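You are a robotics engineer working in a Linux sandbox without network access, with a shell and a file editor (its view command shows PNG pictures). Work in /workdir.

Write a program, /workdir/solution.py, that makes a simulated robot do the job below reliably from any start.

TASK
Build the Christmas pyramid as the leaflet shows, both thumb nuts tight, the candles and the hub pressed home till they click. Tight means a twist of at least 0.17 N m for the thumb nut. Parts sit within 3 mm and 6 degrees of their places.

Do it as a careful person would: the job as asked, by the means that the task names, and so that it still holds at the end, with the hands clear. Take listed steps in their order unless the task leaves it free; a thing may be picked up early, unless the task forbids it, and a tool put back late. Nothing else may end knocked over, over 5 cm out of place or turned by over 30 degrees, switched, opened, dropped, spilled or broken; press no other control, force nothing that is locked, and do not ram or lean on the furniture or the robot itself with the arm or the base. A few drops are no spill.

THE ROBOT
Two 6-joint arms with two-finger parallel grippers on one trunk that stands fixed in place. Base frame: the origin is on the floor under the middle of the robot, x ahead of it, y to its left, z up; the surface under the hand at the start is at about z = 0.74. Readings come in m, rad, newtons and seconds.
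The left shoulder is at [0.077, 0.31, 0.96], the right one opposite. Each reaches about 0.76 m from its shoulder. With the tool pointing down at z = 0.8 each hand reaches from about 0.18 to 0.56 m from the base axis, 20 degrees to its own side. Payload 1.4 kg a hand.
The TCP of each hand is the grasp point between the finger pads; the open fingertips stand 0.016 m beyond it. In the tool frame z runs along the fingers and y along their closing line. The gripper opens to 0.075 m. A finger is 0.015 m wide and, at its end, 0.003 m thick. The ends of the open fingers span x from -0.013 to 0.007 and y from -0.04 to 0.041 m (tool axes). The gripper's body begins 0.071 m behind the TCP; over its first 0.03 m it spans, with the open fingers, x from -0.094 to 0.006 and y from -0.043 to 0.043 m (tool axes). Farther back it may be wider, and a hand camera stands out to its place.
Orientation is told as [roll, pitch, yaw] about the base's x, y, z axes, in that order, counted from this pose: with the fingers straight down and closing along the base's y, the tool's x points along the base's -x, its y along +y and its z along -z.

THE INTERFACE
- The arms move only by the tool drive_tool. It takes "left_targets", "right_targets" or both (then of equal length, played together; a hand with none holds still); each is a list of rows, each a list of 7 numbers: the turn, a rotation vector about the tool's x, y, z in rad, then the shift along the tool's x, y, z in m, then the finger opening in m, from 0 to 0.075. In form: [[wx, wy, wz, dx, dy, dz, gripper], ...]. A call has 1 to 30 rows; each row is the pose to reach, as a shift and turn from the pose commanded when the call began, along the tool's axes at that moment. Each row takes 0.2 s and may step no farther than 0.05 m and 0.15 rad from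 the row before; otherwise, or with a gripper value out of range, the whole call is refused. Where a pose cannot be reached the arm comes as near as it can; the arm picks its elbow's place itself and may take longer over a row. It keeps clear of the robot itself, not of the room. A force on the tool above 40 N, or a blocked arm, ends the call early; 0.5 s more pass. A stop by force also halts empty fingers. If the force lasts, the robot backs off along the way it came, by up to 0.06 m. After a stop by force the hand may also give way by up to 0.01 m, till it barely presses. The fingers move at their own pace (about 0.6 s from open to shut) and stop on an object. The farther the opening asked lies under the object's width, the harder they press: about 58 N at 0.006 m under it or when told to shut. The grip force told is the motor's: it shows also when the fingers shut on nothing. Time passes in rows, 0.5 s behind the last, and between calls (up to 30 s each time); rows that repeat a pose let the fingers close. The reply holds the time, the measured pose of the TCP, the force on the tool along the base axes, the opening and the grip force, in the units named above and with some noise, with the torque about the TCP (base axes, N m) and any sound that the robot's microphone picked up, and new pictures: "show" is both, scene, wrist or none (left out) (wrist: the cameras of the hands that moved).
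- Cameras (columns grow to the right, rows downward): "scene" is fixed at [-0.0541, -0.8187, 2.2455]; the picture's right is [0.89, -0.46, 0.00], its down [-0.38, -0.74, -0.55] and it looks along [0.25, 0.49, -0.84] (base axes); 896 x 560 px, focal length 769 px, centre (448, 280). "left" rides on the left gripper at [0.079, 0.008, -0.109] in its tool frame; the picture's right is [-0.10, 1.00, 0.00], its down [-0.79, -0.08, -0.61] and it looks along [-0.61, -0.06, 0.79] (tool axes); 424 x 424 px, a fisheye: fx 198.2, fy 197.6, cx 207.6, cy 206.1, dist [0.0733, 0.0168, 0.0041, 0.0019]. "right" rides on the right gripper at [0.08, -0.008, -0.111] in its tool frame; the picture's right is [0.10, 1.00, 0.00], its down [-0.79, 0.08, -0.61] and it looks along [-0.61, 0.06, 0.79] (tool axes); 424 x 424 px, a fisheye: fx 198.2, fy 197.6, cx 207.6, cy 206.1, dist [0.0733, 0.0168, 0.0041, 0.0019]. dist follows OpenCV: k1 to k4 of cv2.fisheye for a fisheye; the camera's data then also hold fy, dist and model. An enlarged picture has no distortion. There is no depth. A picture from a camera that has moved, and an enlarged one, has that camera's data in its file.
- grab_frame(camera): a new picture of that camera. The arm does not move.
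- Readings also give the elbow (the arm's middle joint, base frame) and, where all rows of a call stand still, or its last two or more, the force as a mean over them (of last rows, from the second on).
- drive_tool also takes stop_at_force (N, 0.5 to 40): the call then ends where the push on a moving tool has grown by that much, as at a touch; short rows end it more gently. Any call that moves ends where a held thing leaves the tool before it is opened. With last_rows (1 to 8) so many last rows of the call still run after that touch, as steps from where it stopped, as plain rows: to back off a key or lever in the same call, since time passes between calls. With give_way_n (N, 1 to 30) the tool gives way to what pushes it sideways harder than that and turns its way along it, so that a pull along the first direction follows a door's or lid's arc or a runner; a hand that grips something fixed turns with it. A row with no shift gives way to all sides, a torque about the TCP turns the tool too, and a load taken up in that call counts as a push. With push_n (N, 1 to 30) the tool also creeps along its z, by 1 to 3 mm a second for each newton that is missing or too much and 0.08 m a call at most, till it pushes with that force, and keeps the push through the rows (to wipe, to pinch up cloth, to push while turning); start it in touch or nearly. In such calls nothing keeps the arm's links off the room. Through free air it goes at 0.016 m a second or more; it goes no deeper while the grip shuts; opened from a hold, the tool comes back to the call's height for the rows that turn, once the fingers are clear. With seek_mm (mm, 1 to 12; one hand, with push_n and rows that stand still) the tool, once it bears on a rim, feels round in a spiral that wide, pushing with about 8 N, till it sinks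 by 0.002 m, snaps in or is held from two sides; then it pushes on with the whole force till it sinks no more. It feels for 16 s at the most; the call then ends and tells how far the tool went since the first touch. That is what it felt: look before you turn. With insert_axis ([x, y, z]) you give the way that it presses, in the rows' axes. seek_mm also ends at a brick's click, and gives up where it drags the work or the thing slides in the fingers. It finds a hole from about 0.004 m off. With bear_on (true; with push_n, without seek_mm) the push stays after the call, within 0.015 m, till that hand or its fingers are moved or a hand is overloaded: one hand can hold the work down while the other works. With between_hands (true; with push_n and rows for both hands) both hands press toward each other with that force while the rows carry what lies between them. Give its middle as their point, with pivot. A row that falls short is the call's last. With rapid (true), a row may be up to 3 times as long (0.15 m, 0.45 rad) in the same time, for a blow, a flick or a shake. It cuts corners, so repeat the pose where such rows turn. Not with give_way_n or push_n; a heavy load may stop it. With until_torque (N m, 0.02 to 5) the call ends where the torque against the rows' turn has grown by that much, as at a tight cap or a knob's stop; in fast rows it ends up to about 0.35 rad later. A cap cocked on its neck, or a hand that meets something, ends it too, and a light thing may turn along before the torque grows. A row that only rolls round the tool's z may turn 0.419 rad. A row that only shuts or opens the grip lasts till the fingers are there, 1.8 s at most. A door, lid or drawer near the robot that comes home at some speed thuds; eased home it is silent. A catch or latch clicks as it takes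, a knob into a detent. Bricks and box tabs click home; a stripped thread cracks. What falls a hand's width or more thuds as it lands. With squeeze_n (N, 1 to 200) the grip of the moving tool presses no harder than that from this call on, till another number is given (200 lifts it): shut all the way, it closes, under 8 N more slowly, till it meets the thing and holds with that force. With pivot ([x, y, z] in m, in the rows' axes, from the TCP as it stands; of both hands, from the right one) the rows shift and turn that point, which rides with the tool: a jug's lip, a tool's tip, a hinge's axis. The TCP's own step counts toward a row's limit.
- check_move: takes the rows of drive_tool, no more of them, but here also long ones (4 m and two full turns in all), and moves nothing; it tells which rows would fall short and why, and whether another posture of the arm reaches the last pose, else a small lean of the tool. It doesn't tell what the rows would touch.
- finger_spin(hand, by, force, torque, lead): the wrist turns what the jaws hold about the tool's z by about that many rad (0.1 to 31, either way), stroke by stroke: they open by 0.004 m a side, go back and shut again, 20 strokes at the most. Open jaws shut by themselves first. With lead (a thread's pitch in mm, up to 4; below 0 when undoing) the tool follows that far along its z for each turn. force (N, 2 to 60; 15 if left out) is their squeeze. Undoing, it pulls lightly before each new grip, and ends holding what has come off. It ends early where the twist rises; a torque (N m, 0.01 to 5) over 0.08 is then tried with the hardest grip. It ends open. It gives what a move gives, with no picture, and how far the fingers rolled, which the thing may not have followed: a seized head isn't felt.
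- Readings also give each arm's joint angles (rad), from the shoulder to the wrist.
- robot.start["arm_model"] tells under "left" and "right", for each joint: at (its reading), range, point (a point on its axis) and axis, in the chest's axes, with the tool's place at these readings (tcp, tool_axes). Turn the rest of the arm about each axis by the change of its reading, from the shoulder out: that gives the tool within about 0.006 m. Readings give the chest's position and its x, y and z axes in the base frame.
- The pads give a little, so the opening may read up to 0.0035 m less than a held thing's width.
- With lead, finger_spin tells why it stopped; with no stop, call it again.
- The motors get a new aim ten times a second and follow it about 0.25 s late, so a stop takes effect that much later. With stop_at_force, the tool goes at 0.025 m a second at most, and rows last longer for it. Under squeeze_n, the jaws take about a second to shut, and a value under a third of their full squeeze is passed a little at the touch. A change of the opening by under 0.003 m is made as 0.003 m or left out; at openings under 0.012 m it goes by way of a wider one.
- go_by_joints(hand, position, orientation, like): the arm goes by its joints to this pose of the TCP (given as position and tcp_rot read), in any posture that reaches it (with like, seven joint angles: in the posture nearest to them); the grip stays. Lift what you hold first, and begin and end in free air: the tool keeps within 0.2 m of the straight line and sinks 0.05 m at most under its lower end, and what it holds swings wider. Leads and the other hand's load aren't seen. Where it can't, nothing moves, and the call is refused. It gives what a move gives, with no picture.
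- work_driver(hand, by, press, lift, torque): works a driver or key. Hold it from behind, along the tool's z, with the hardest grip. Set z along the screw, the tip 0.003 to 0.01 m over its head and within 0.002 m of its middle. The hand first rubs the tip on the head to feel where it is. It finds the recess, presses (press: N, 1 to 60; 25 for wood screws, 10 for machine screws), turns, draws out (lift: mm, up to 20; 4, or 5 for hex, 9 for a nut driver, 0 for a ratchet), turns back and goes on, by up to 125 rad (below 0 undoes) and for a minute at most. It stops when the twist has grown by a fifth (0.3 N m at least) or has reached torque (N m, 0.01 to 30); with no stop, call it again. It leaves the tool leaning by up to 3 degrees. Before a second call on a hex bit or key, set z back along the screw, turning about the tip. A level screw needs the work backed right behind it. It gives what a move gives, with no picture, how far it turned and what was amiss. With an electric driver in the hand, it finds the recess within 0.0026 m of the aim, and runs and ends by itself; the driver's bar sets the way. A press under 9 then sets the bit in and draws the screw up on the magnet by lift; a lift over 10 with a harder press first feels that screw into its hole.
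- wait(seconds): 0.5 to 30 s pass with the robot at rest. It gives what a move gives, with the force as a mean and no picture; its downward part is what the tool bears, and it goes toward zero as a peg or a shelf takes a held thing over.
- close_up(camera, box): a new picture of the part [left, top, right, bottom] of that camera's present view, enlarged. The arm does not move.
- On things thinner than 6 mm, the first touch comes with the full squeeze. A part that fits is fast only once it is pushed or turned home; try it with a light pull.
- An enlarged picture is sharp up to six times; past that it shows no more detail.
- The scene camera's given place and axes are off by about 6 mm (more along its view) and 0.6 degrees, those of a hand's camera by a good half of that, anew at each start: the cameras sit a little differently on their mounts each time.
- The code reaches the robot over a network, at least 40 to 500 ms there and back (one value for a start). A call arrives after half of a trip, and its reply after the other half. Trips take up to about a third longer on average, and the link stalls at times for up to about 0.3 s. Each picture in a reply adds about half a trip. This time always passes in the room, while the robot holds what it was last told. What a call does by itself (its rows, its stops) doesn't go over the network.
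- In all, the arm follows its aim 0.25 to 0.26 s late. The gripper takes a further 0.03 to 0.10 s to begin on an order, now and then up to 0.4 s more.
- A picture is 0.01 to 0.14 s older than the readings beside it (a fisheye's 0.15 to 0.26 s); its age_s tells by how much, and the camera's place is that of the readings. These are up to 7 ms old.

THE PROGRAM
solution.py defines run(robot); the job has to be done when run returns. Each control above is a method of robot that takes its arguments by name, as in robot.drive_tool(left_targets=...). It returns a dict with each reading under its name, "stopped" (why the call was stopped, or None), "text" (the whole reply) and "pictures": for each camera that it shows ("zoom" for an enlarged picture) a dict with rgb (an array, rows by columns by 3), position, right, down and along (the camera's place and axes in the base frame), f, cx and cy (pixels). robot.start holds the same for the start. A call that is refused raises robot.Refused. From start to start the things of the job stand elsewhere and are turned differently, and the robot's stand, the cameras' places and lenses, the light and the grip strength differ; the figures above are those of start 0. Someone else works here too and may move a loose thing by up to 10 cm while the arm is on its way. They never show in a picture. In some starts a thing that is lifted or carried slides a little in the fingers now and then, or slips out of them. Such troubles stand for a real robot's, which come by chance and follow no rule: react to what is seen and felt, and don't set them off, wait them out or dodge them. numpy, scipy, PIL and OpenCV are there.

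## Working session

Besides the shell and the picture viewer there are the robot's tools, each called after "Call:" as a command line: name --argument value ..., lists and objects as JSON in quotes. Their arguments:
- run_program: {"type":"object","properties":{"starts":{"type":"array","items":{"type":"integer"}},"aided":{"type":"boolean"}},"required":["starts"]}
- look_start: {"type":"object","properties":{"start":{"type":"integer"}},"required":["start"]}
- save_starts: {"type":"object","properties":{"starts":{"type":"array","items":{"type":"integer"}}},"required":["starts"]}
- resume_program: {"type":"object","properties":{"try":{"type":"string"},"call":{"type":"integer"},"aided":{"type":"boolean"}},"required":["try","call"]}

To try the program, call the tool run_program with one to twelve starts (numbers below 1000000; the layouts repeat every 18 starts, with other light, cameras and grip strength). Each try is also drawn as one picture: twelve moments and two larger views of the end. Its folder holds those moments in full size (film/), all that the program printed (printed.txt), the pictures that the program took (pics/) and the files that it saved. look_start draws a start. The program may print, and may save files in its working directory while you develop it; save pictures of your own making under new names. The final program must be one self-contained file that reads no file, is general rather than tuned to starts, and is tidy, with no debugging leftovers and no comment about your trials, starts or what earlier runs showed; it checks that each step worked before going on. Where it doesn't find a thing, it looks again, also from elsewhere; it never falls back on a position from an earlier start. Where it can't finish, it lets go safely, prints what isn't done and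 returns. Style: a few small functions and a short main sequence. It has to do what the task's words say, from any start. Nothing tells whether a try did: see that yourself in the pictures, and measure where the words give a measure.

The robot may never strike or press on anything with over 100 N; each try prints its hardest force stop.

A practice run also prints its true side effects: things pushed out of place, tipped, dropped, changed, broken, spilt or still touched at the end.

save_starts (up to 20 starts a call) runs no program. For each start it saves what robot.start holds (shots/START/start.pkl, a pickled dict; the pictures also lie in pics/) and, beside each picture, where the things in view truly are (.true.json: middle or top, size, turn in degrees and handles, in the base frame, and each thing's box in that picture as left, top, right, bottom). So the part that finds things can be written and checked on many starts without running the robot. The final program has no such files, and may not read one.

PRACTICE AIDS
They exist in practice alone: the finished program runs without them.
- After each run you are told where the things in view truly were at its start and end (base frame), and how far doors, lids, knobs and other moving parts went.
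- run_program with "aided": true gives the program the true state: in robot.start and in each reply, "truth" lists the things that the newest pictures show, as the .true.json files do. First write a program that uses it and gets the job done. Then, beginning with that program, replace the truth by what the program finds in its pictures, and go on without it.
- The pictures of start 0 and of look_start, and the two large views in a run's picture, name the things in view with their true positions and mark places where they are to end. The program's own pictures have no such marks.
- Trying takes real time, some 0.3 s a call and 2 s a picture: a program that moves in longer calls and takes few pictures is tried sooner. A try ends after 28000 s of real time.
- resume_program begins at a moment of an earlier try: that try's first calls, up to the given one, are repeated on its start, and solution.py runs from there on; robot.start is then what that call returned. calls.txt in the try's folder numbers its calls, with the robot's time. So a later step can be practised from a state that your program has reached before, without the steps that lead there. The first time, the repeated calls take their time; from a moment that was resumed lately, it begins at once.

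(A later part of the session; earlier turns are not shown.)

```bash
cd /workdir/dev; cat p06_arm.py p07_world.py
```

```text
# ---------------------------------------------------------------- the arms

DOWN = np.diag([-1.0, 1, -1])
JOINT_PLACES = np.array([[0.06, 0, 0], [0.08, 0, 0], [0.08, 0, 0.264], [0.325, 0, 0.324], [0.325, 0, 0.25],
                         [0.325, 0, 0.2147]])
JOINT_ZERO = np.array([0, 0, pi / 2, pi / 2, pi / 2, 0])
JOINT_LOW = np.array([-1.5, -1.0, 0.45, -1.536, 0.035, -2.059])
JOINT_HIGH = np.array([1.5, 2.06, 3.05, 1.536, 3.107, 2.059])
STIFFNESS = np.array([80.0, 80, 80, 10, 10, 10])
BALL = unit([corner for corner in product((-1, 0, 1), repeat=3) if any(corner)])


def tool_pose(position, roll=0, pitch=0, yaw=0):
    return frame(Rotation.from_euler('xyz', (roll, pitch, yaw)).as_matrix() @ DOWN, position)


class Linkage(Body):
    """An arm's joints. Its estimates: each joint's offset, sag under weight and play, and the shoulder's shift."""

    def __init__(self, belief, side, chest):
        guess = np.r_[np.zeros(6), 0, 2, 1.5, 10, 10, 0, 2, 0, 0, 0, 1.5, 1.2, 0, 0, 0] * 1e-3
        doubt = np.r_[15, 15, 15, 35, 35, 35, 0, 1, 1, 6, 8, 0, 1, 0.6, 0.6, 1, 1.5, 1.5, 2, 2, 2] * 1e-3
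        super().__init__(belief, guess, doubt)
        self.side, self.shoulder = side, chest + 0.3 * side * Y
        self.axes = np.array([-side * Z, Y, Y, Y, side * X, side * Z])
        self.cached = None, None

    def stepped(self, local, change):
        return local + change

    def chain(self, joints):
        """The tool's pose, and a point on each joint's axis with its direction."""
        pose, places, axes = shift(self.shoulder), [], []
        for place, axis, angle in zip(JOINT_PLACES, self.axes, joints - JOINT_ZERO):
            places.append(apply(pose, place))
            axes.append(pose[:3, :3] @ axis)
            pose = pose @ turn(axis * angle, place)
        return pose @ frame(DOWN, (0.281, 0, 0.0837)), np.array(places), np.array(axes)

    def solve(self, poses):
        """The joints for poses of the tool; where one is too far, the elbow comes out straight."""
        x, y, z = ((poses @ (-0.044, 0, -0.1663, 1))[..., :3] - self.shoulder - JOINT_PLACES[0]).T
        heading, (ahead, left, top) = np.arctan2(y, x), (poses[..., :3, :3] @ DOWN).T.swapaxes(0, 1)
        ahead, left = cos(heading) * ahead + sin(heading) * left, cos(heading) * left - sin(heading) * ahead
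        pitch, roll, spin = np.arctan2(ahead[2], top[2]), -np.arcsin(left[2].clip(-1, 1)), np.arctan2(*left[:2])
        out, up = np.hypot(x, y) - 0.02 + 0.074 * sin(pitch), z + 0.074 * cos(pitch)
        upper, fore = 0.264, np.hypot(0.245, 0.06)
        bend = np.arccos(np.clip((out ** 2 + up ** 2 - upper ** 2 - fore ** 2) / (2 * upper * fore), -1, 1))
        lean = np.arctan2(out, up) - np.arctan2(fore * sin(bend), upper + fore * cos(bend))
        elbow = bend + np.arctan2(0.06, 0.245)
        return np.array([-self.side * heading, lean, elbow, pitch + pi - lean - elbow,
                         pi / 2 + self.side * roll, self.side * spin]).T

    def bends(self, joints, play):
        """How much each estimate turns each joint."""
        tool, places, axes = self.chain(joints)
        middles = [*((places[1:3] + places[2:4]) / 2), places[3], places[4], apply(tool, (-0.044, 0, -0.1))]
        weights = -9.81 * np.outer([1.0, 0.9, 0.4, 0.45, 0.8], Z)
        load = [np.cross(middles[max(j - 1, 0):] - places[j], weights[max(j - 1, 0):]).sum(0) @ axes[j]
                for j in range(6)]
        return np.hstack([np.eye(6), np.diag(load), -np.diag(play)])

    def read(self, joints, reading, play):
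        self.joints, self.reading, self.play = joints, reading, play
        self.bending, self.cached = self.bends(joints, play), (None, None)
        self.remainder = inv(self.chain(joints)[0]) @ reading

    def bent(self):
        if self.cached[0] is not self.local:
            self.cached = self.local, self.chain(self.joints + self.bending @ self.local[:18])
        return self.cached[1]

    @property
    def pose(self):
        return shift(self.local[18:]) @ self.bent()[0] @ self.remainder

    def twist(self):
        _, places, axes = self.bent()
        twist = np.zeros((6, len(self.belief.cov)))
        twist[:, self.slot] = np.c_[np.c_[axes, np.cross(places, axes)].T @ self.bending, np.eye(6)[:, 3:]]
        return twist

    def reading_for(self, true, play=np.zeros(6)):
        return true - self.bends(true, play) @ self.local[:18]


def slack_after(state, steps, gap):
    """Which side of its gap each joint lies on after each step."""
    states = []
    for step in steps:
        state = np.clip(state + step / gap, -1, 1)
        states.append(state)
    return np.array(states)


class Arm:
    def __init__(self, robot, belief, name):
        self.robot, self.name, self.side = robot, name, 1 if name == 'left' else -1
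        self.linkage = Linkage(belief, self.side, np.array(robot.start['chest position']))
        self.hand = Body(belief, np.eye(4), spread(0.2, 0.8), self.linkage)
        self.linkage.read(*self.posture(robot.start), np.zeros(6))
        self.clicked = False
        self.note(robot.start)
        self.aim, self.sure, self.opening = self.linkage.reading, False, min(self.width, 0.075)
        self.held = self.grasp = self.twin = None
        self.lag, self.droop = np.array([4.4, 12, 9, 9, 10, 7]) * 1e-3, np.array([0, -2, 0, 0, 0, 0]) * 1e-3
        picture = robot.start['pictures'][name]
        axes = Rotation.from_matrix(np.c_[picture['right'], picture['down'], picture['along']]).as_matrix()
        self.camera = Body(belief, inv(self.aim) @ frame(axes, picture['position']), spread(0.4, 3), self.hand)
        self.lens, self.white = View(picture), 0
        self.fingers = [Part(belief, 'finger', finger_shape(side).done()) for side in (-1, 1)]
        self.palm, self.casing = palm_shape(self.side).done(), lens_shape(self.side).done()
        self.place_fingers()

    @property
    def pose(self):
        return self.hand.pose

    @property
    def joints(self):
        return self.solve(self.pose)

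    @property
    def motors(self):
        return self.linkage.solve(self.linkage.reading)

    def solve(self, pose):
        return self.linkage.solve(shift(-self.linkage.local[18:]) @ pose @ inv(self.hand.local))

    def pose_at(self, joints):
        return shift(self.linkage.local[18:]) @ self.linkage.chain(joints)[0] @ self.hand.local

    def awkwardness(self, poses):
        """A cost for poses of the tool, which grows near the joints' limits and as the elbow gets straight."""
        motors = self.solve(poses) - self.linkage.bending @ self.linkage.local[:18]
        leeway = np.minimum(motors - JOINT_LOW, JOINT_HIGH - motors).min(-1)
        cost = (3 * np.maximum(0.23 - leeway, 0) + 1.2 * np.maximum(1.45 - motors[..., 2], 0)
                + 0.1 * np.abs(motors[..., 5]) + 0.2 * np.abs(motors[..., 4] - pi / 2))
        return np.where(leeway > 0.03, cost, np.inf)

    def posture(self, reply):
        joints = np.delete(reply[self.name + '_joint angles'], 2)
        told = tool_pose(reply[self.name + '_position'], *reply[self.name + '_tcp_rot'])
        return joints, frame(blend(told, self.linkage.chain(joints)[0], 0.5)[:3, :3], told[:3, 3])

    def note(self, reply):
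        self.width = reply[self.name + '_gripper_width']
        self.torque = reply[self.name + '_wrist_torque'][2]
        self.clicked |= 'snap' in reply['text'] or 'click' in reply['text']

    def place_fingers(self):
        for side, finger in zip((-1, 1), self.fingers):
            finger.put(shift(side * self.width / 2 * Y), spread(0.05, (0.1, 0.3, 0.1)), self.hand)

    def moved(self, reply, path=()):
        """Takes in the readings after a move along a path of joint angles."""
        joints, reading = self.posture(reply)
        steps = np.diff([self.motors, *path, self.linkage.solve(reading)], axis=0)
        self.linkage.read(joints, reading, slack_after(self.linkage.play, steps, 0.003)[-1])
        kept = np.exp(-norm(steps.sum(0)) / 0.5)
        self.hand.local = blend(np.eye(4), self.hand.local, kept)
        self.hand.fade(kept)
        self.hand.loosen(np.hypot(np.sqrt(1 - kept ** 2) * spread(0.2, 0.8), spread(0.06, 0.15)))
        self.note(reply)
        self.place_fingers()

    def drive(self, aims, path=(), **options):
        """Tells the arm some joint angles, one for each row."""
        poses, aims = [self.aim], np.clip([self.linkage.solve(self.aim), *aims], JOINT_LOW, JOINT_HIGH)
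        for last, joints in zip(aims, aims[1:]):
            count = int(1.05 * stride(poses[-1], self.linkage.chain(joints)[0], 0.05, 0.15)) + 1
            poses += [self.linkage.chain(between)[0] for between in np.linspace(last, joints, count + 1)[1:]]
        for start in range(1, len(poses), 30):
            rows = [[*map(float, twist_of(inv(self.aim) @ pose)), float(self.opening)] for pose in poses[start:][:30]]
            reply = self.robot.drive_tool(**{self.name + '_targets': rows}, **options)
            self.aim = poses[start:][:30][-1]
            self.note(reply)
            dev_call(self, poses, options, reply)  #DEV
            if reply['stopped'] or 'out of reach' in reply['text']:
                self.interrupted(reply)
                self.twin.interrupted(reply)
                raise Trouble(f'the {self.name} hand was stopped: {reply["stopped"] or "out of reach"}')
        self.moved(reply, path)
        return reply

    def interrupted(self, reply):
        self.moved(reply)
        self.hand.loosen(spread(0.3, 1))
        self.aim, self.sure = self.linkage.reading, False

    def pin_aim(self):
        """Rows count from the pose last told, so after a stop that pose is told anew."""
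        angles = Rotation.from_matrix(self.aim[:3, :3] @ DOWN).as_euler('xyz')
        reply = self.robot.go_by_joints(hand=self.name, position=self.aim[:3, 3].tolist(), orientation=angles.tolist())
        dev_call(self, [self.aim], dict(pin=1), reply)  #DEV
        self.moved(reply)
        self.sure = not reply['stopped']

    @property
    def lead(self):
        return self.linkage.solve(self.aim) - self.motors

    def follow(self, path, rest=0, free=True, **options):
        """Drives along true joint angles, leading each motor by the lag of its friction, which it learns."""
        steps = np.diff([self.joints, *path], axis=0)
        plays = slack_after(self.linkage.play, steps, 0.003)
        motors = np.array([self.linkage.reading_for(*state) for state in zip(path, plays)])
        sides = slack_after(np.clip((self.lead - self.droop) / self.lag, -1, 1), steps, 0.0015)
        aims = motors + self.droop + sides * self.lag
        reply = self.drive([*aims, *aims[-1:].repeat(rest, 0)], motors[:-2], **options)
        miss = self.lead - self.droop - sides[-1] * self.lag
        dev_log('     miss', (miss * 1000).round(0), sides[-1].round(1), (self.pose - self.pose_at(path[-1]))[:3, 3] * 1000)  #DEV
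        if free and self.sure:
            telling = (np.abs(slack_after(np.zeros(6), steps, 0.012)[-1]) == 1) * np.clip(miss, -0.008, 0.008)
            self.lag = np.maximum(self.lag + 0.1 * telling * sides[-1], 0.002)
            self.droop = self.droop + 0.1 * telling
        return reply

    def bear(self, force, at):
        """Pushes straight down with a point of the tool, by leading each joint as far as its softness asks."""
        _, places, axes = self.linkage.chain(self.joints)
        lead = np.cross(axes, at - places) @ (-force * Z) / STIFFNESS
        start, end = self.linkage.solve(self.aim), self.motors + self.droop + lead + np.clip(lead, -self.lag, self.lag)
        self.drive([*np.linspace(start, end, int(np.abs(end - start).max() / 0.035) + 3)[1:], end])

    def slide(self, *poses, pace=10 * MM, **options):
        """Moves the tool along straight lines."""
        path = []
        for a, b in zip([self.pose, *poses], poses):
            count = int(stride(a, b, pace, 0.07)) + 2
            path += [self.solve(blend(a, b, share)) for share in np.linspace(0, 1, count + 1)[1:]]
        return self.follow(path, **options)

    def sweep(self, corners, **options):
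        """Moves by the joints through some postures, starting and ending gently."""
        corners = np.array([self.joints, *corners])
        fine = np.vstack([np.linspace(a, b, 12, endpoint=False) for a, b in zip(corners, corners[1:])] + [corners[-1]])
        poses = [self.pose_at(joints) for joints in fine]
        rows = np.cumsum([0] + [stride(a, b, 0.03, 0.1) + 1e-6 for a, b in zip(poses, poses[1:])])
        speeds = np.r_[0.4, np.ones(int(rows[-1])), 0.6, 0.25]
        marks = np.cumsum(speeds) / speeds.sum() * rows[-1]
        return self.follow(np.transpose([np.interp(marks, rows, joint) for joint in fine.T]), **options)

    def grip(self, opening, **options):
        self.opening = np.clip(opening, 0, 0.075)
        return self.drive([self.motors + self.droop], **options)

    def solids(self):
        return [(self.palm, self.pose)] + [finger.solid for finger in self.fingers]

    def balls(self, joints):
        """Middles of balls that hold the links from the elbow to the wrist."""
        _, places, axes = self.linkage.chain(joints)
        return np.vstack([np.linspace(places[2], places[3], 7),
                          np.linspace(places[4], places[4] + 0.06 * self.side * axes[4], 3)])

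    def skin(self, opening):
        """Points over the hand in the tool's axes."""
        fingers = [finger.shape.cloud + side * opening / 2 * Y for side, finger in zip((-1, 1), self.fingers)]
        return np.vstack([*fingers, self.palm.cloud, self.casing.cloud])

    def obstacle(self, pose):
        balls = self.balls(self.solve(pose))[:, None] + 0.055 * BALL
        return np.vstack([apply(pose, self.skin(self.width)), balls.reshape(-1, 3)])


# ---------------------------------------------------------------- the world

KIT = dict(base=1, board=2, leaflet=1, turntable=1, hub=1, column=2, bar=1, nut=2, vane=6, candle=2)
GOOD_FIT = 0.55

# Where the left hand looks from, the right one opposite: x, y, z, and roll, pitch, yaw in degrees.
SURVEY = np.array([[0.30, 0.27, 0.99, 0, 0, 0], [0.38, 0.22, 0.98, 0, -5, 65], [0.44, 0.26, 0.99, 0, -12, 0],
                   [0.50, 0.26, 0.98, 10, -12, -75], [0.39, 0.08, 0.98, 0, -12, -20], [0.33, 0.25, 0.98, 0, 0, -70]])
TILES = [78, 56, 208, 186], [208, 56, 338, 186]


class World:
    def __init__(self, robot):
        self.robot, self.belief = robot, Belief()
        self.arms = self.left, self.right = [Arm(robot, self.belief, name) for name in ('left', 'right')]
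        self.left.twin, self.right.twin = self.right, self.left
        self.parts = [Part(self.belief, kind) for kind, count in KIT.items() for _ in range(count)]
        self.base, self.rim = self.all('base')[0], None
        self.table, *self.eyes = [Body(self.belief, np.eye(4), np.zeros(6)) for _ in range(1 + 2 * len(SURVEY))]

    def all(self, kind):
        return [part for part in self.parts if part.kind == kind]

    def known(self):
        return [part for part in self.parts if part.known]

    def solids(self, but=None):
        return [part.solid for part in self.known() if part is not but] + self.left.solids() + self.right.solids()

    def inside(self, points):
        """How far points lie inside the table's edge."""
        return -(points[..., :2] @ self.rim[:, :2].T + self.rim[:, 2]).max(-1)

    def shoot(self, arm, points=None):
        """A new picture of a hand's camera, enlarged round some points if they are given."""
        if points is None:
            return View(self.robot.grab_frame(camera=arm.name)['pictures'][arm.name], arm.camera, arm.white)
        pixels = arm.lens.project(apply(inv(arm.camera.pose), points))
        side = int(np.clip(np.ptp(pixels, axis=0).max() + 16, 72, 280))
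        left, top = np.clip((pixels.min(0) + pixels.max(0) - side) / 2, 2, arm.lens.size - side - 2).astype(int).tolist()
        reply = self.robot.close_up(camera=arm.name, box=[left, top, left + side, top + side])
        return View(reply['pictures']['zoom'], arm.camera, arm.white)

    def track(self, view, part):
        """Fits a part as if it had stayed and, where that is poor, as if it had moved; keeps a good fit."""
        fit, cov = Fit(self, part, view), self.belief.cov.copy()
        for scale, good in ((1, 0.8), (3, GOOD_FIT)):
            if part.kind != 'finger' and fit.share < good and fit.expected > 20:
                kept, self.belief.cov = self.belief.cov, cov.copy()
                part.unsettle(scale)
                loose = Fit(self, part, view)
                if loose.share > max(fit.share + 0.08, GOOD_FIT + 0.03 * scale) and loose.count > 0.6 * fit.expected:
                    fit = loose
                    DEV['fits'].append(f'MOVED{scale}')  #DEV
                else:
                    self.belief.cov = kept
        dev_fit(self, fit)  #DEV
        if fit.share > GOOD_FIT:
            fit.keep()
        return fit.share > GOOD_FIT

    def see(self, view, parts):
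        """Fits parts to a view, one after the other; tells which of them were found there."""
        found = [part for part in parts if self.track(view, part)]
        dev_views(self, view, parts, found)  #DEV
        return found


class Room:
    """What one arm must keep clear of, as things stand now."""

    def __init__(self, world, arm, other_poses=None, but=None):
        self.arm, self.skins, other = arm, {}, arm.twin
        clouds = [part.cloud for part in world.known() if part not in (arm.held, but)]
        clouds += [other.obstacle(pose) for pose in ([other.pose] if other_poses is None else other_poses)]
        self.tree = cKDTree(np.vstack(clouds), balanced_tree=False)
        self.load = apply(arm.held.local, arm.held.shape.cloud[::3]) if arm.held else None

    def distances(self, points):
        nearest = self.tree.query(points, distance_upper_bound=0.025)[0]
        return np.minimum(np.minimum(nearest, 0.025), np.minimum(points[:, 2] - TABLE + MM, points[:, 0] - 0.11))

    def gap(self, pose, opening, loaded=False):
        """The arm's least distance from things beyond a margin, which grows away from the fingertips."""
        if opening not in self.skins:
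            skin = self.arm.skin(opening)
            self.skins[opening] = skin, np.clip(0.07 * norm(skin * (1, 0, 1) - 0.016 * Z, axis=1) + 2 * MM, 0, 0.011)
        skin, margin = self.skins[opening]
        gaps = [self.distances(apply(pose, skin)) - margin,
                self.tree.query(self.arm.balls(self.arm.solve(pose)), distance_upper_bound=0.08)[0] - 0.05]
        if loaded and self.load is not None:
            gaps.append(self.distances(apply(pose, self.load)) - 3 * MM)
        return min(gap.min() for gap in gaps)

    def passable(self, corners, opening, end_gaps):
        """Whether a way by the joints is free; more room is asked for away from its ends."""
        corners = np.array(corners)
        way = np.vstack([np.linspace(a, b, int(np.abs(b - a) @ (25, 25, 20, 14, 12, 7)) + 3)[1:]
                         for a, b in zip(corners, corners[1:])])[:-1]
        for joints in way[RANDOM.permutation(len(way))]:
            wanted = min(0.012, *(gap - MM + 0.02 * norm(joints - end) for gap, end in zip(end_gaps, corners[[0, -1]])))
            if self.gap(self.arm.pose_at(joints), opening, True) < wanted:
                return False
        return True


def travel(world, arm, pose, opening=None, rest=1):
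    """Takes the hand to a pose by a free way, with its fingers going to an opening."""
    if not arm.sure:
        arm.pin_aim()
    room, start, end = Room(world, arm), arm.joints, arm.solve(pose)
    opening = arm.opening if opening is None else opening
    widest = max(arm.width, opening)
    end_gaps = [min(room.gap(at, widest, True), 4 * MM) for at in (arm.pose, pose)]
    for attempt in range(80):
        lift = np.array([0, -0.25, -0.6, 0.5, 0, 0]) * 0.12 * min(attempt, 6)
        stray = RANDOM.standard_normal((2, 6)) * min(0.012 * max(attempt - 6, 0), 0.4)
        vias = np.clip([start, end] + lift + stray, JOINT_LOW + 0.12, JOINT_HIGH - 0.12)
        corners = [*vias, end] if attempt else [end]
        if room.passable([start, *corners], widest, end_gaps):
            break
    else:
        raise Trouble(f'the {arm.name} hand has no free way')
    dev_log('travel', arm.name, attempt, np.array(end_gaps) * 1000)  #DEV
    arm.opening = opening
    arm.sweep(corners, rest=rest)


def park(world, arm):
    pose = tool_pose((0.26, 0.42 * arm.side, 0.99), yaw=0.5 * arm.side)
    if norm(arm.pose[:3, 3] - pose[:3, 3]) > 0.03:
        travel(world, arm, pose)
```

```bash
cd /workdir/dev; cat p08_finder.py p09_plan.py
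```

```text
# ---------------------------------------------------------------- finding things

FLAT = 'board', 'leaflet', 'base'
TELLING = dict(board=PINE, leaflet=PAPER, base=BEECH, turntable=FIR, hub=RED, column=RED, bar=WALNUT, nut=GOLD,
               candle=FLAME, vane=BEECH)
DOUBTS = dict(board=spread((0.03, 0.03, 4), (15, 15, 0.2)), base=spread((0.03, 0.03, 6), (8, 8, 0.1)),
              leaflet=spread((0.03, 1, 3), (10, 10, 0.2)), hub=spread((4, 4, 7), 2), vane=spread((8, 3, 3), 2),
              nut=spread(10, 2))


def find_fingers(world, arm):
    """Learns how the camera sits on the hand, and its colour cast."""
    for opening in (0.075, 0.02):
        arm.grip(opening)
        tips = np.vstack([apply(finger.pose, [0.016 * Z, -0.02 * Z]) for finger in arm.fingers])
        view = world.shoot(arm)
        view.white = arm.white = table_tone(view.rgb)
        world.see(view, arm.fingers)
        world.see(world.shoot(arm, tips), arm.fingers)


def render(view, solids):
    """For every fourth pixel each way: the point that it shows, that point's material, and whether it is the table."""
    eye, grid = view.camera.pose, view.pixels()[2::4, 2::4] - 0.5
    rays = view.rays(grid.reshape(-1, 2)) @ eye[:3, :3].T
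    reach, material, number = cast(solids, eye[:3, 3], rays)
    layers = eye[:3, 3] + reach[:, None] * rays, material, number < 0
    return [layer.reshape(grid.shape[:2] + layer.shape[1:]) for layer in layers]


def widened(mask, scale):
    return cv2.dilate(mask.astype('u1').repeat(scale, 0).repeat(scale, 1), np.ones((scale + 1, scale + 1))) > 0


def survey(world, stray):
    """Pictures from all round, place by place. Each camera's pose stays in the filter, to be improved later."""
    stations = []
    for arm in world.arms:
        for place in SURVEY + stray * RANDOM.uniform(-1, 1, 6) * (0.02, 0.04, 0, 6, 6, 12):
            place = place * (1, arm.side, 1, arm.side, 1, arm.side)
            travel(world, arm, tool_pose(place[:3], *radians(place[3:])), 0.02, rest=2)
            eye = world.eyes[len(stations)]
            eye.put(np.eye(4), np.zeros(6), arm.camera)
            eye.attach(None)
            pictures = [world.robot.grab_frame(camera=arm.name)['pictures'][arm.name]]
            pictures += [world.robot.close_up(camera=arm.name, box=box)['pictures']['zoom'] for box in TILES]
            stations.append([View(picture, eye, arm.white) for picture in pictures])
            for view in stations[-1]:
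                view.free &= ~widened(~render(view, arm.solids())[2], 4)
        park(world, arm)
    return stations


def table_rim(views):
    """The lines that bound the table top."""
    cells, votes = np.mgrid[0.1:1:0.005, -0.8:0.8:0.005, TABLE:1].reshape(3, -1).T, 0
    for view in views:
        row, column = view.index(view.project(apply(inv(view.camera.pose), cells)))
        votes += view.free[row, column] * (view.likenesses[TABLETOP, row // 2, column // 2].astype('f4') - 0.3)
    return ConvexHull(cells[votes > 0.8, :2]).equations


class Clue:
    """How much better each of some materials would explain each pixel of a view than the known things do."""

    def __init__(self, world, view, kind, materials):
        self.view, self.eye, like = view, view.camera.pose, view.likenesses.astype('f4')
        points, paint, is_table = render(view, [part.solid for part in world.known()])
        explained = np.max([like[known] * widened(paint == known, 2) for known in np.unique(paint)], axis=0)
        explained = np.maximum(explained, like[PINE] * (kind == 'base'))
        usable = view.free[::2, ::2] & ~widened((is_table & (world.inside(points) < 0)) | (paint == PAPER), 2)
        self.reach = norm(points - self.eye[:3, 3], axis=-1).astype('f4').repeat(2, 0).repeat(2, 1).ravel() + 2 * MM
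        self.gains = (usable * np.log((like[materials] + 0.03) / (explained + 0.03))).reshape(len(materials), -1)

    def gain(self, local, layers):
        row, column = self.view.index(self.view.project(local))
        cell = row // 2 * (self.view.size[0] // 2) + column // 2
        return self.gains.ravel()[cell + layers * len(self.reach)] * (norm(local, axis=-1) < self.reach[cell])

    def suspects(self, layer, heights):
        """Points at some heights on rays through pixels that speak for a material."""
        gains = np.maximum(self.gains[layer], 0) ** 2 + 1e-9
        pixels = self.view.pixels()[::2, ::2].reshape(-1, 2)[RANDOM.choice(len(gains), len(heights), p=gains / gains.sum())]
        rays = self.view.rays(pixels + 0.5) @ self.eye[:3, :3].T
        return self.eye[:3, 3] + rays * ((heights - self.eye[2, 3]) / rays[:, 2])[:, None]


def frames(turns, shifts):
    poses = np.tile(np.eye(4), (len(turns), 1, 1))
    poses[:, :3, :3], poses[:, :3, 3] = Rotation.from_rotvec(turns).as_matrix(), shifts
    return poses


def sharpness(view, points):
    """How well a view shows some points: its pixels to a millimetre there, less for each point that is out of it."""
    local = apply(inv(view.camera.pose), points)
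    return view.holds(view.project(local)).mean() ** 2 * view.focal[0] * MM / norm(local.mean(0))


class Search:
    """Looks for things of one kind, by the tones of their faces in all pictures."""

    def __init__(self, world, stations, kind):
        self.world, self.kind, self.shape, self.flat = world, kind, SHAPES[kind], kind in FLAT
        materials, layers = np.unique(self.shape.skin[:, 6].astype(int), return_inverse=True)
        self.skin, self.layer = np.c_[self.shape.skin[:, :6], layers], list(materials).index(TELLING[kind])
        self.telling = self.shape.cloud[layers == self.layer]
        self.views = [view for views in stations for view in views]
        self.stations = [[Clue(world, view, kind, materials) for view in views[:1 if self.flat else 3]]
                         for views in stations]

    def places(self):
        """Points that several pictures show in the thing's most telling material, the surest first."""
        top = self.telling[:, 2].max() if self.flat else 0.07
        clues = [clue for station in self.stations for clue in station]
        points = np.vstack([clue.suspects(self.layer, TABLE + RANDOM.uniform(0, top, 1000)) for clue in clues])
        points = points[self.world.inside(points) > 0]
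        votes = sum(clue.gain(apply(inv(clue.eye), points).astype('f4'), self.layer) for clue in clues)
        points = points[np.argsort(-votes)[:(votes > 0).sum()]]
        while len(points):
            yield points[0]
            points = points[norm(points - points[0], axis=1) > max(0.5 * self.shape.radius, 0.02)]

    def scores(self, poses, clues, count):
        skin = self.skin[RANDOM.permutation(len(self.skin))[:count]]
        points, normals, total = np.c_[skin[:, :3], np.ones(len(skin))].T.astype('f4'), skin[:, 3:6].T.astype('f4'), 0
        for clue in clues:
            seen = (inv(clue.eye) @ poses).astype('f4')[:, :3]
            local = (seen.swapaxes(0, 1).reshape(-1, 4) @ points).reshape(3, len(poses), -1).transpose(1, 2, 0)
            facing = -np.einsum('pij,pi->pj', seen[..., :3], unit(seen[..., 3])).astype('f4') @ normals
            total += (clue.gain(local, skin[:, 6].astype(int)) * np.maximum(facing, 0)).mean(1)
        return total - 100 * np.maximum(TABLE - (poses[:, 2] @ points).min(1) - 2 * MM, 0)

    def unlike(self, poses, count):
        """The first few poses that differ in attitude."""
        chosen, symmetries = [], np.array(SYMMETRIES.get(self.kind, FLIPS[:2]))[:, :3, :3]
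        while len(poses) and len(chosen) < count:
            chosen.append(poses[0])
            poses = poses[np.einsum('pij,sij->ps', poses[:, :3, :3], poses[0, :3, :3] @ symmetries).max(1) < 2.5]
        return np.array(chosen)

    def poses_at(self, place):
        """Some good poses that cover a point: many tries, of which the best are varied ever less."""
        ball = place + 0.6 * self.shape.radius * BALL
        clues = [max(station, key=lambda clue: sharpness(clue.view, ball)) for station in self.stations]
        clues = sorted(clues, key=lambda clue: -sharpness(clue.view, ball))[:6]
        count, pivot = 1000, shift(self.telling.mean(0))
        tilts = (RANDOM.random((count, 1)) < 0.7 * (not self.flat)) * Rotation.random(count, RANDOM).as_rotvec()
        poses = (frames(np.outer(RANDOM.uniform(-pi, pi, count), Z), place)
                 @ frames(tilts, 0) @ frames(0 * tilts, -RANDOM.choice(self.telling, count)))
        levers = np.array([norm(np.cross(self.shape.cloud - pivot[:3, 3], axis), axis=1).mean() for axis in (X, Y, Z)])
        flips, count = Rotation.create_group('O').as_rotvec(), 300
        for stage, size in enumerate(np.geomspace(0.12 * self.shape.radius + MM, 0.6 * MM, 14)):
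            if self.flat:
                poses[:, 2, 3] = TABLE
            scores = self.scores(poses, clues, 60 + 15 * stage)
            best = self.unlike(poses[np.argsort(-scores)], max(14 - stage, 4))
            turns = np.clip(RANDOM.normal(0, size, (count, 3)) / levers, -0.6, 0.6)
            flipped = RANDOM.random(count) < 0.2 * (stage < 9)
            turns[flipped] += RANDOM.choice(flips, flipped.sum())
            changes = frames(turns * (Z if self.flat else 1), RANDOM.normal(0, size, (count, 3)))
            poses = np.vstack([best, RANDOM.choice(best, count) @ pivot @ changes @ inv(pivot)])
        DEV['scores'] = self.scores(best, clues, 400)  #DEV
        return [best[0] @ spin for spin in SPINS[:4]] if self.kind == 'hub' else list(best)

    def levelled(self, pose):
        """The pose made upright, about the telling part and without turning the x axis aside."""
        pivot = shift(self.telling.mean(0))
        return frame(rotation(Z * np.arctan2(pose[1, 0], pose[0, 0])), (pose @ pivot)[:3, 3]) @ inv(pivot)

    def best_match(self, part, poses):
        """The match, pose and doubt of the guess that the edges bear out best; an upright one gets a start."""
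        def tried(pose, level):
            doubt = DOUBTS.get(self.kind, spread(5, 2)) * np.where(level, (0.1, 0.1, 1, 1, 1, 1), 1)
            for _ in range(2):
                match, pose = try_pose(self.world, self.views, part, pose, doubt)
                if match < 0.5:
                    break
            DEV['tried'].append('%.2f/%.0f' % (match, degrees(np.arccos(pose[2, 2].clip(-1, 1)))))  #DEV
            return match + 0.02 * level, pose, doubt

        DEV['tried'] = []  #DEV
        guesses = sorted([tried(pose, False) for pose in poses], key=lambda guess: -guess[0])
        guesses += [tried(self.levelled(guess[1]), True) for guess in guesses[:2] if not self.flat]
        return max(guesses, key=lambda guess: guess[0])


def confirm(world, views, part):
    """Fits a part in the pictures that show it, the best first, and tells how well its outline matches them."""
    cloud = part.cloud[::20]
    rated = sorted([(sharpness(view, cloud), k) for k, view in enumerate(views)], reverse=True)
    shares, counts = [0], [20]
    for rating, k in rated[:99 if part.kind in FLAT else 8]:
        if rating > 0.08:
            fit = Fit(world, part, views[k])
            if fit.share > GOOD_FIT + 0.05:
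                fit.keep()
            shares.append(fit.share)
            counts.append(fit.expected * views[k].focal[0] / 200)
    DEV['shares'] = np.array(shares[1:])  #DEV
    return np.average(shares, weights=counts)


def try_pose(world, views, part, pose, doubt, keep=False):
    """How well the pictures bear out that a part lies near a pose, and the pose that they give."""
    estimates, cov = world.belief.estimates(), world.belief.cov.copy()
    part.put(pose, np.zeros(6))
    part.loosen(doubt, pose @ shift(part.shape.middle * (part.kind not in FLAT)))
    part.known = True
    result = confirm(world, views, part), part.pose
    part.known = keep
    if not keep:
        world.belief.step(estimates, np.zeros(len(cov)))
        world.belief.cov = cov
    return result


def find(world, stations, kind):
    """Tries likely places for the missing parts of a kind; a fair match counts only if no good one turns up."""
    missing, fair = [part for part in world.all(kind) if not part.known], []

    def is_new(point):
        return not any(part.known and part.surrounds(point) for part in world.all(kind))

    def accept(match, pose, doubt):
        if missing and match > 0.62 and is_new(apply(pose, search.telling.mean(0))):
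            try_pose(world, search.views, missing.pop(0), pose, doubt, keep=True)
            dev_log('ACCEPT', kind, '%.2f' % match, apply(pose, search.shape.middle) * 1000)  #DEV

    search = Search(world, stations, kind)
    for place in islice(filter(is_new, search.places()), 2 * len(missing) + 6):
        fair.append(search.best_match(missing[0], search.poses_at(place)))
        dev_log('place', kind, place * 1000, DEV['scores'], *DEV['tried'])  #DEV
        if fair[-1][0] > 0.72:
            accept(*fair.pop())
        if not missing:
            return
    for guess in sorted(fair, key=lambda guess: -guess[0]):
        accept(*guess)


def take_stock(world):
    """Looks all round till every thing is found, from other places each time."""
    for attempt in range(3):
        stations = survey(world, world.rim is not None)
        for kind in KIT:
            if kind in FLAT:
                world.rim = table_rim([views[0] for views in stations])
            find(world, stations, kind)
        if all(part.known for part in world.parts):
            return


# ---------------------------------------------------------------- grasps

SPINS = [turn(Z * k * pi / 12) for k in range(24)]
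FLIPS = [np.eye(4), turn(Z * pi), turn(X * pi), turn(Y * pi)]
SYMMETRIES = dict(base=FLIPS[:1], turntable=SPINS, candle=SPINS, nut=SPINS, hub=SPINS, vane=FLIPS[:1], bar=FLIPS,
                  column=[flip @ spin for flip in FLIPS[::2] for spin in SPINS])

# Where each part may be pinched: x and z on it, how far the fingertips pass that point, its width there, a cost.
PINCHES = dict(base=[(62, 25, 5, 22, 0), (-62, 25, 5, 22, 0)],
               turntable=[(0, 82, 14, 6, 0), (0, 122, 9, 6, 0.5)],
               candle=[(0, 38, 11, 11.8, 0), (0, 38, 3.5, 11.8, 0.3), (0, 12, 3.5, 11.8, 1)],
               column=[(0, 36, 11, 20, 0), (0, 36, 6, 20, 0.2), (0, 0, 6, 18, 0.6)],
               bar=[(0, 0, 2.5, 24, 0), (0, 0, 1, 24, 0.2), (31, 0, 2.5, 24, 0.4), (50, 0, 2, 24, 0.8)],
               nut=[(0, 13, 5, 24.6, 0), (0, 13, 3.5, 24.6, 0.3)],
               hub=[(0, 29, 9, 14, 0), (0, 9, 5, 54, 0.6)],
               vane=[(8, 9, 6, 8.8, 0), (8, 9, 3.5, 8.8, 0.2), (25, 8, 4, 8.8, 1), (0, -6, 4, 5.8, 1)])
CLEAR = dict(base=30, turntable=76, candle=48, column=34, bar=60, nut=34, hub=42, vane=36)


class Grasp:
    """A pose of the tool in a part's frame."""

    def __init__(self, kind, pose, width, depth, cost):
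        self.kind, self.pose, self.width, self.depth, self.cost = kind, pose, width, depth, cost
        self.clear = CLEAR[kind] * MM
        self.wide, self.ajar = round(width + 0.014, 4), round(width + 0.009, 4)

    def turned(self, symmetry):
        return Grasp(self.kind, symmetry @ self.pose, self.width, self.depth, self.cost)


@cache
def grasps(kind):
    """All pinches of a part in which nothing but the pads touches it, the best first."""
    found, yaws = [], dict(vane=(0, 180), base=range(0, 360, 30), bar=(0, 180)).get(kind, (0,))
    hand = np.vstack([finger_shape(1).done().cloud, palm_shape(1).done().cloud])
    tree = cKDTree(hand)
    for (x, z, depth, width, cost), pitch, yaw in product(PINCHES[kind], radians(range(-180, 180, 15)), radians(yaws)):
        pose = tool_pose((x * MM, 0, z * MM), 0, pitch, yaw) @ shift((depth - 16) * MM * Z)
        cloud = apply(inv(pose), SHAPES[kind].cloud)
        cloud[:, 1] = np.abs(cloud[:, 1]) - width * MM / 2
        beside = cloud[(cloud[:, 1] > MM) | (cloud[:, 2] < -0.055)]
        if not len(beside) or tree.query(beside, distance_upper_bound=0.01)[0].min() > 2.5 * MM:
            found.append(Grasp(kind, pose, width * MM, depth * MM, cost + min(abs(pitch), 1.2)))
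    return sorted(found, key=lambda grasp: grasp.cost)


def backed(pose, distance):
    return pose @ shift(-distance * Z)


def raised(pose, height):
    return shift(height * Z) @ pose


def easiest(room, poses, opening, clear, rise):
    """Of some tool poses, the cost and number of the best one that the hand can back away from and rise from."""
    poses = np.array(poses)
    ways = np.array([poses, raised(poses, rise), backed(poses, 0.015), backed(poses, clear)])
    costs = np.max([room.arm.awkwardness(way) for way in ways], axis=0)
    for k in np.argsort(costs)[:np.isfinite(costs).sum()]:
        if all(room.gap(pose, opening) > 0 for pose in ways[:, k]):
            return costs[k], k
    return np.inf, None


def pick_cost(room, part, grasp):
    """The cost of taking a part from where it lies, and the grasp turned as suits best."""
    turned = [grasp.turned(symmetry) for symmetry in SYMMETRIES[part.kind]]
    cost, k = easiest(room, [part.pose @ option.pose for option in turned], grasp.wide, grasp.clear, 0.03)
    return cost, turned[k or 0]


def put_cost(room, step, grasp):
    """The cost of putting a part held so in a seat, and its best pose there on the host."""
    goals = step.goals()
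    cost, k = easiest(room, step.host.pose @ goals @ grasp.pose, grasp.ajar, grasp.clear, step.rise)
    return cost + grasp.cost, goals[k or 0]


def plan_pick(world, part, step):
    """The arm and grasp for a part: best of all one that also serves to put it in its seat."""
    best = np.inf, None, None
    for arm in sorted(world.arms, key=lambda arm: -arm.side * part.middle[1]):
        room, without = Room(world, arm, []), Room(world, arm, [], part)
        for grasp in grasps(part.kind):
            if grasp.cost < best[0]:
                cost, turned = pick_cost(room, part, grasp)
                if cost + grasp.cost < best[0]:
                    cost += min(put_cost(without, step, turned)[0], 10 + grasp.cost)
                    best = min(best, (cost, arm, turned), key=lambda option: option[0])
    if best[1] is None:
        raise Trouble(f'no hand can take the {part.kind} where it lies')
    dev_log('plan', part.kind, best[1].name, '%.2f' % best[0], dev_fmt(best[2].pose))  #DEV
    return best[1:]
```

```bash
cd /workdir/dev; cat p10_work.py; cat x4.py x8.py
```

```text
# ---------------------------------------------------------------- picking and putting

class Step:
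    """A step of the leaflet: the seats of one kind of part on its host, and how deep their holes are (mm)."""

    def __init__(self, world, kind, host, seats, depth, clicks=False, spindle=None):
        self.parts, self.kind, self.host, self.seats = world.all(kind), kind, host, seats
        self.depth, self.clicks, self.spindle = depth * MM, clicks, spindle
        self.rise = self.depth + (0.044 if spindle else 0.016)

    def goals(self):
        """Every pose on the host that the next part may take."""
        taken = [part.local[:3, 3] for part in self.parts if part.fitted]
        return np.array([seat @ symmetry for seat in self.seats for symmetry in SYMMETRIES[self.kind]
                         if all(norm(seat[:3, 3] - place) > 9 * MM for place in taken)])

    def mouths(self, goal):
        """Where the part's origin is when it meets each of its holes or pins, as points on some body."""
        mouth = self.host, goal[:3, 3] + self.depth * Z
        return [(self.spindle, 0.139 * Z)] * bool(self.spindle) + [mouth] * bool(self.depth)


def look(world, arm, part):
    """Takes an enlarged picture of a part and of the work near it; fails if the part is not where it should be."""
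    near = norm((part.middle - world.base.middle)[:2]) < 0.12
    parts = [other for other in world.parts if near and other.fitted and other is not part] + [part]
    points = np.vstack([other.cloud[::7] for other in parts])
    view = world.shoot(arm, points[norm(points - part.middle, axis=1) < part.shape.radius + 0.06])
    found = world.see(view, parts)
    if part not in found and not (part.fitted and found):
        raise Trouble(f'the {part.kind} is not seen where it should be')
    return part in found


def settle_in_pads(part, grasp):
    """Where a part comes to lie in the tool's frame when the pads close on it."""
    pinch = apply(part.local @ grasp.pose, (0.016 - grasp.depth) * Z)
    if part.kind in ('vane', 'bar'):
        straighten = swing((part.local @ grasp.pose)[:3, 1], Y)
    else:
        straighten = swing(part.local[:3, 2], part.local[:3, 2] * (1, 0, 1))
    part.local = shift(-pinch[1] * Y) @ turn(straighten, pinch) @ part.local
    part.loosen(spread((1, 1, 1.5), (0.5, 0.3, 0.5)), part.parent.pose @ shift(pinch))


def reach_round(world, arm, part, grasp):
    """Brings the open fingers round a part, by sight."""
    arm.grasp = grasp
    travel(world, arm, backed(part.pose @ grasp.pose, grasp.clear), grasp.wide)
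    for distance in (0.014, 0):
        look(world, arm, part)
        arm.slide(backed(part.pose @ grasp.pose, distance), pace=7 * MM)
    dev_log('grasp error', dev_fmt(inv(part.pose @ grasp.pose) @ arm.pose))  #DEV


def close_on(world, arm, part, grasp):
    park(world, arm.twin)
    reach_round(world, arm, part, grasp)
    arm.grip(0, squeeze_n=40)
    if abs(arm.width - grasp.width + MM) > 3.5 * MM:
        raise Trouble(f'the {part.kind} is not in the fingers')


def take(arm, part):
    part.attach(arm.hand)
    settle_in_pads(part, arm.grasp)
    arm.held, arm.clicked, part.fitted = part, False, False


def pick(world, arm, part, grasp):
    close_on(world, arm, part, grasp)
    take(arm, part)
    arm.slide(raised(arm.pose, 0.03), pace=7 * MM)
    look(world, arm, part)
    dev_log('in hand', dev_fmt(part.local @ grasp.pose))  #DEV


def let_go(arm, parent=None):
    """Opens the fingers and backs the hand away."""
    if arm.held:
        arm.held.attach(parent)
    arm.held = None
    arm.grip(arm.grasp.ajar)
    arm.slide(backed(arm.pose, arm.grasp.clear), pace=8 * MM)


def as_held(arm):
    grasp = arm.grasp
    return Grasp(grasp.kind, inv(arm.held.local), grasp.width, grasp.depth, grasp.cost)


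def find_mouth(world, arm, attitude, body, point):
    """Lowers the held part lightly on a hole, aiming anew by sight, till it goes in."""
    part = arm.held

    def over(height):
        return frame(attitude()[:3, :3], apply(body.pose, point) + stray + height * MM * Z) @ inv(part.local)

    def sunk():
        return (apply(body.pose, point)[2] - part.pose[2, 3]) / MM

    for attempt in range(12):
        stray = np.r_[RANDOM.standard_normal(2), 0] * min(0.25 * max(attempt - 1, 0), 1.2) * MM
        arm.slide(over(5), pace=5 * MM, free=False)
        look(world, arm, part)
        dev_log('hover', (part.pose[:3, 3] - apply(body.pose, point)) * 1000)  #DEV
        arm.slide(over(2.5), over(-8), pace=2.6 * MM, free=False)
        dev_log('PECK', part.kind, attempt, (part.pose[:3, 3] - apply(body.pose, point)) * 1000)  #DEV
        if 1 < sunk() < 5:
            arm.bear(3, part.pose[:3, 3])
            look(world, arm, part)
            dev_log('  nudged', (part.pose[:3, 3] - apply(body.pose, point)) * 1000)  #DEV
        if sunk() > 4:
            return
    raise Trouble(f'the {part.kind} does not go in')


def lower_home(world, arm, step, goal):
    """Lowers the held part, which is in its hole, on to its seat, and presses it till it clicks if it should."""
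    part = arm.held
    for height in (0.012, -0.002):
        if (part.pose - step.host.pose @ goal)[2, 3] > max(height + 3 * MM, MM):
            arm.slide(raised(step.host.pose @ goal @ inv(part.local), height), pace=6 * MM, free=False)
            look(world, arm, part)
            dev_log('lowered', dev_fmt(inv(step.host.pose @ goal) @ part.pose))  #DEV
    for force in (20, 27, 34):
        if step.clicks and not arm.clicked:
            arm.bear(force, part.pose[:3, 3])
            arm.bear(0, part.pose[:3, 3])
            look(world, arm, part)
            dev_log('pressed', force, arm.clicked, dev_fmt(inv(step.host.pose @ goal) @ part.pose))  #DEV


def put(world, arm, step):
    part, (cost, goal) = arm.held, put_cost(Room(world, arm), step, as_held(arm))
    if cost == np.inf:
        raise Trouble(f'the {part.kind} cannot be put in its place as it is held')
    dev_log('put', part.kind, '%.2f' % cost, (step.host.pose @ goal @ inv(part.local))[:3, :3].T.ravel())  #DEV
    travel(world, arm, raised(step.host.pose @ goal @ inv(part.local), step.rise))
    look(world, arm, part)
    for body, point in step.mouths(goal):
        find_mouth(world, arm, lambda: step.host.pose @ goal, body, point)
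    lower_home(world, arm, step, goal)
    let_go(arm, step.host)
    part.loosen(spread(1, (0.5, 0.5, 1)))
    part.fitted = True
    seen = look(world, arm, part)
    dev_log('LEFT', part.kind, dev_fmt(inv(goal) @ part.local), seen, arm.clicked)  #DEV
    part.tie(step.host.pose @ goal, spread((1.2, 1.2, 2 if part.kind in ('vane', 'bar') else 90), 0.5), step.host)


def clear_spot(world):
    """A free place on the table where each hand can get straight over the rod on its side."""
    base = world.base
    nearest = np.mean([board.middle[0] for board in world.all('board')]) - 0.095
    spots = np.array(list(product(np.arange(max(nearest, 0.33), 0.56, 0.004), np.arange(-0.12, 0.12, 0.004))))
    others = [part for part in world.known() if part is not base]
    ways = np.linspace(spots, base.middle[:2], 6)[:-2]
    room = cKDTree(np.vstack([part.cloud[:, :2] for part in others])).query(ways)[0].min(0)
    elbow_room = cKDTree([part.middle[:2] for part in others]).query(spots)[0]
    reach = norm(np.abs(spots) - (0.06, -0.238), axis=1)
    cost = (np.maximum(reach, 0.4) + 0.1 * norm(spots - (0.36, -0.02), axis=1)
            + 0.3 * np.maximum(0.18 - elbow_room, 0) + 9 * np.maximum(0.088 - room, 0))
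    return frame(rotation(Z * pi * (base.pose[0, 0] < 0)), (*spots[cost.argmin()], TABLE))


def bring_base(world):
    """Slides the base by a candle cup to where both hands can work on it."""
    base, spot = world.base, clear_spot(world)
    for _ in range(3):
        if stride(base.pose, spot, 0.012, 0.12) > 1:
            arm, grasp = plan_pick(world, base, Step(world, 'base', world.table, [spot], 0))
            close_on(world, arm, base, grasp)
            way = np.array([blend(base.pose, spot, share) for share in (0, 0.25, 0.5, 0.75, 1)])
            arm.slide(*raised(way @ inv(base.pose) @ arm.pose, MM), pace=8 * MM, free=False)
            base.put(spot, spread((0.05, 0.05, 8), (6, 6, 0.1)))
            let_go(arm)
            look(world, arm, base)
            dev_log('BASE', dev_fmt(inv(spot) @ base.pose), base.pose[:3, 3] * 1000)  #DEV
    base.fitted = True


# ---------------------------------------------------------------- the nuts

TWIST = 0.24


def spin_poses(arm, nut):
    """Tool poses straight over a nut, in the order of the longest stroke that the arm can make there."""
    heading = np.arctan2(*(nut.middle - arm.linkage.shoulder)[1::-1])
    poses = np.array([tool_pose(apply(nut.pose, 0.0245 * Z), yaw=yaw) for yaw in heading + np.arange(2.2, -2.2, -0.13)])
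    gaps = np.flatnonzero(np.r_[True, arm.awkwardness(poses) == np.inf, True])
    longest = np.diff(gaps).argmax()
    return poses[gaps[longest]:gaps[longest + 1] - 1]


def steady_frame(world, arm, nut):
    """Forks the fingers round the end of the cross bar that is far from a nut, so that the pyramid cannot swing."""
    bar = world.all('bar')[0]
    end = turn(-Z * np.sign(nut.local[1, 3]) * pi / 2)
    room = Room(world, arm, spin_poses(arm.twin, nut)[::3])
    for depth in (0.04, 0.048, 0.055, 0.062):
        forks = [inv(bar.local) @ end @ tool_pose((depth, 0, 0.107), 0, *angles) @ shift(-0.005 * Z)
                 for lean in radians(range(45, 85, 5)) for angles in ((lean, 0), (-lean, pi))]
        k = easiest(room, bar.pose @ forks, 0.048, 0.055, 0)[1]
        if k is not None:
            break
    else:
        raise Trouble('the pyramid cannot be steadied')
    dev_log('hold', depth, (bar.pose @ forks[k])[:3, :3].T.ravel())  #DEV
    park(world, arm.twin)
    reach_round(world, arm, bar, Grasp('bar', forks[k], 0.034, 0, 0))
    arm.grip(0.028)


def grip_nut(world, arm, nut, home):
    """Grips a nut with the wrist wound back; tells the joints for the stroke that is to follow."""
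    nut.loosen(spread(0.1, (0.1, 0.1, 1)))
    world.base.unsettle(0.5)
    look(world, arm, nut)
    poses = spin_poses(arm, nut)
    arm.slide(poses[0], pace=6 * MM, free=False)
    arm.grip(0, squeeze_n=60)
    if abs(arm.width - 0.024) > 3 * MM:
        raise Trouble('the nut is not in the fingers')
    poses[:, :3, 3] += np.linspace(0 * Z, np.clip(home - nut.middle, -3 * MM, 3 * MM) * (1, 1, 0), len(poses)) - MM * Z
    return arm.solve(poses[1:])


def tighten(world, arm, nut):
    """Turns a nut, in ever shorter steps, till the twist has grown well beyond that of its free run."""
    readings, twists, home = [0.08], [0, 0], nut.middle
    for _ in range(24):
        stroke = rest = grip_nut(world, arm, nut, home)
        while len(rest):
            steps, rest = np.split(rest, [1 if twists[-1] > 0.1 else 6])
            arm.follow(steps, free=False)
            readings.append(arm.torque)
            twists.append(arm.torque - min(np.median(readings), 0.11))
            dev_log('TW', len(steps), '%.2f' % twists[-1], arm.lead * 1000)  #DEV
            if min(twists[-2:]) > TWIST:
                return
        arm.grip(arm.grasp.wide)
        arm.follow(stroke[::-1])
    raise Trouble('the nut does not get tight')


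def screw_on(world, nut):
    arm = world.left if nut.middle[1] > world.base.middle[1] else world.right
    arm.grasp = grasps('nut')[0]
    steady_frame(world, arm.twin, nut)
    travel(world, arm, raised(spin_poses(arm, nut)[0], 0.025), arm.grasp.wide)
    look(world, arm, nut)
    arm.slide(raised(spin_poses(arm, nut)[0], 0.008), pace=6 * MM)
    tighten(world, arm, nut)
    let_go(arm)
    let_go(arm.twin)
    world.base.unsettle()
    look(world, arm, nut)
OLD_SURVEY=[((.36,.25,.99),0,-20,0),((.33,.25,.98),0,0,-60),((.38,.08,.99),0,-25,-35),((.50,.22,.98),15,-30,-20),((.36,.3,.98),-10,-5,45)]
def old_survey(w,arm):
    s=arm.side
    for k,(p,r,pi_,y) in enumerate(OLD_SURVEY):
        travel(w,arm,tool_pose(np.array(p)*(1,s,1),radians(r*s),radians(pi_),radians(y*s)),.075 if k==0 else .02)
        w.see(w.shoot(arm),w.known()[:3]+arm.fingers+w.known()[3:])
        if k<2: w.see(w.shoot(arm,np.vstack([apply(f.pose,[[0,0,.016],[0,0,-.02]]) for f in arm.fingers])),arm.fingers)
    park(w,arm)
def make_steps(w):
    base,tt,hub=w.base,w.all('turntable')[0],w.all('hub')[0];at=lambda *p: shift(np.array(p)*MM)
    return [Step(w,'turntable',base,[at(0,0,18)],10),Step(w,'candle',base,[at(y,0,18.5) for y in(62,-62)],10.2,True),
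      Step(w,'column',base,[at(0,x,58.6) for x in(62,-62)],108.4),Step(w,'bar',base,[at(0,0,106.6)@turn(Z*pi/2)],22.4,spindle=tt),
      Step(w,'nut',base,[at(0,x,117.6) for x in(62,-62)],6.4),Step(w,'hub',tt,[at(0,0,122)],12,True),
      Step(w,'vane',hub,[turn(Z*k*pi/3)@at(19,0,17.6) for k in range(6)],11)]
def run(robot): pass
exec(open('/workdir/dev/x4.py').read().split('def run')[0])
class Recorder(Counter):
    def __getattr__(s,k):
        g=Counter.__getattr__(s,k)
        def h(**a):
            r=g(**a);s.__dict__.setdefault('log',[]).append((k,a,r));return r
        return h
def do(w,step,part):
    arm,grasp=plan_pick(w,part,step);pick(w,arm,part,grasp);put(w,arm,step)
def run(robot):
    s=dev_start();t0=time.time()
    if s not in(3,10):
        rb=Recorder(robot);w=World(rb)
        for arm in w.arms: park(w,arm);find_fingers(w,arm)
        survey(w,0);pickle.dump((robot.start,rb.log),open('replies.pkl','wb'));print('real',time.time()-t0);return
    w=World(Counter(robot));dev_seed(w,s)
    for arm in w.arms: park(w,arm)
    for arm in w.arms: old_survey(w,arm)
    dev_save(w,'survey');bring_base(w);dev_save(w,'base')
    for step in make_steps(w):
        for part in sorted(step.parts,key=lambda p:norm(p.middle-w.base.middle)):
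            do(w,step,part);dev_save(w,step.kind)
            if step.kind=='nut': screw_on(w,part);dev_save(w,'tight')
            dev_log('REAL %.0f'%(time.time()-t0),time.process_time())
    for arm in w.arms: park(w,arm)
```

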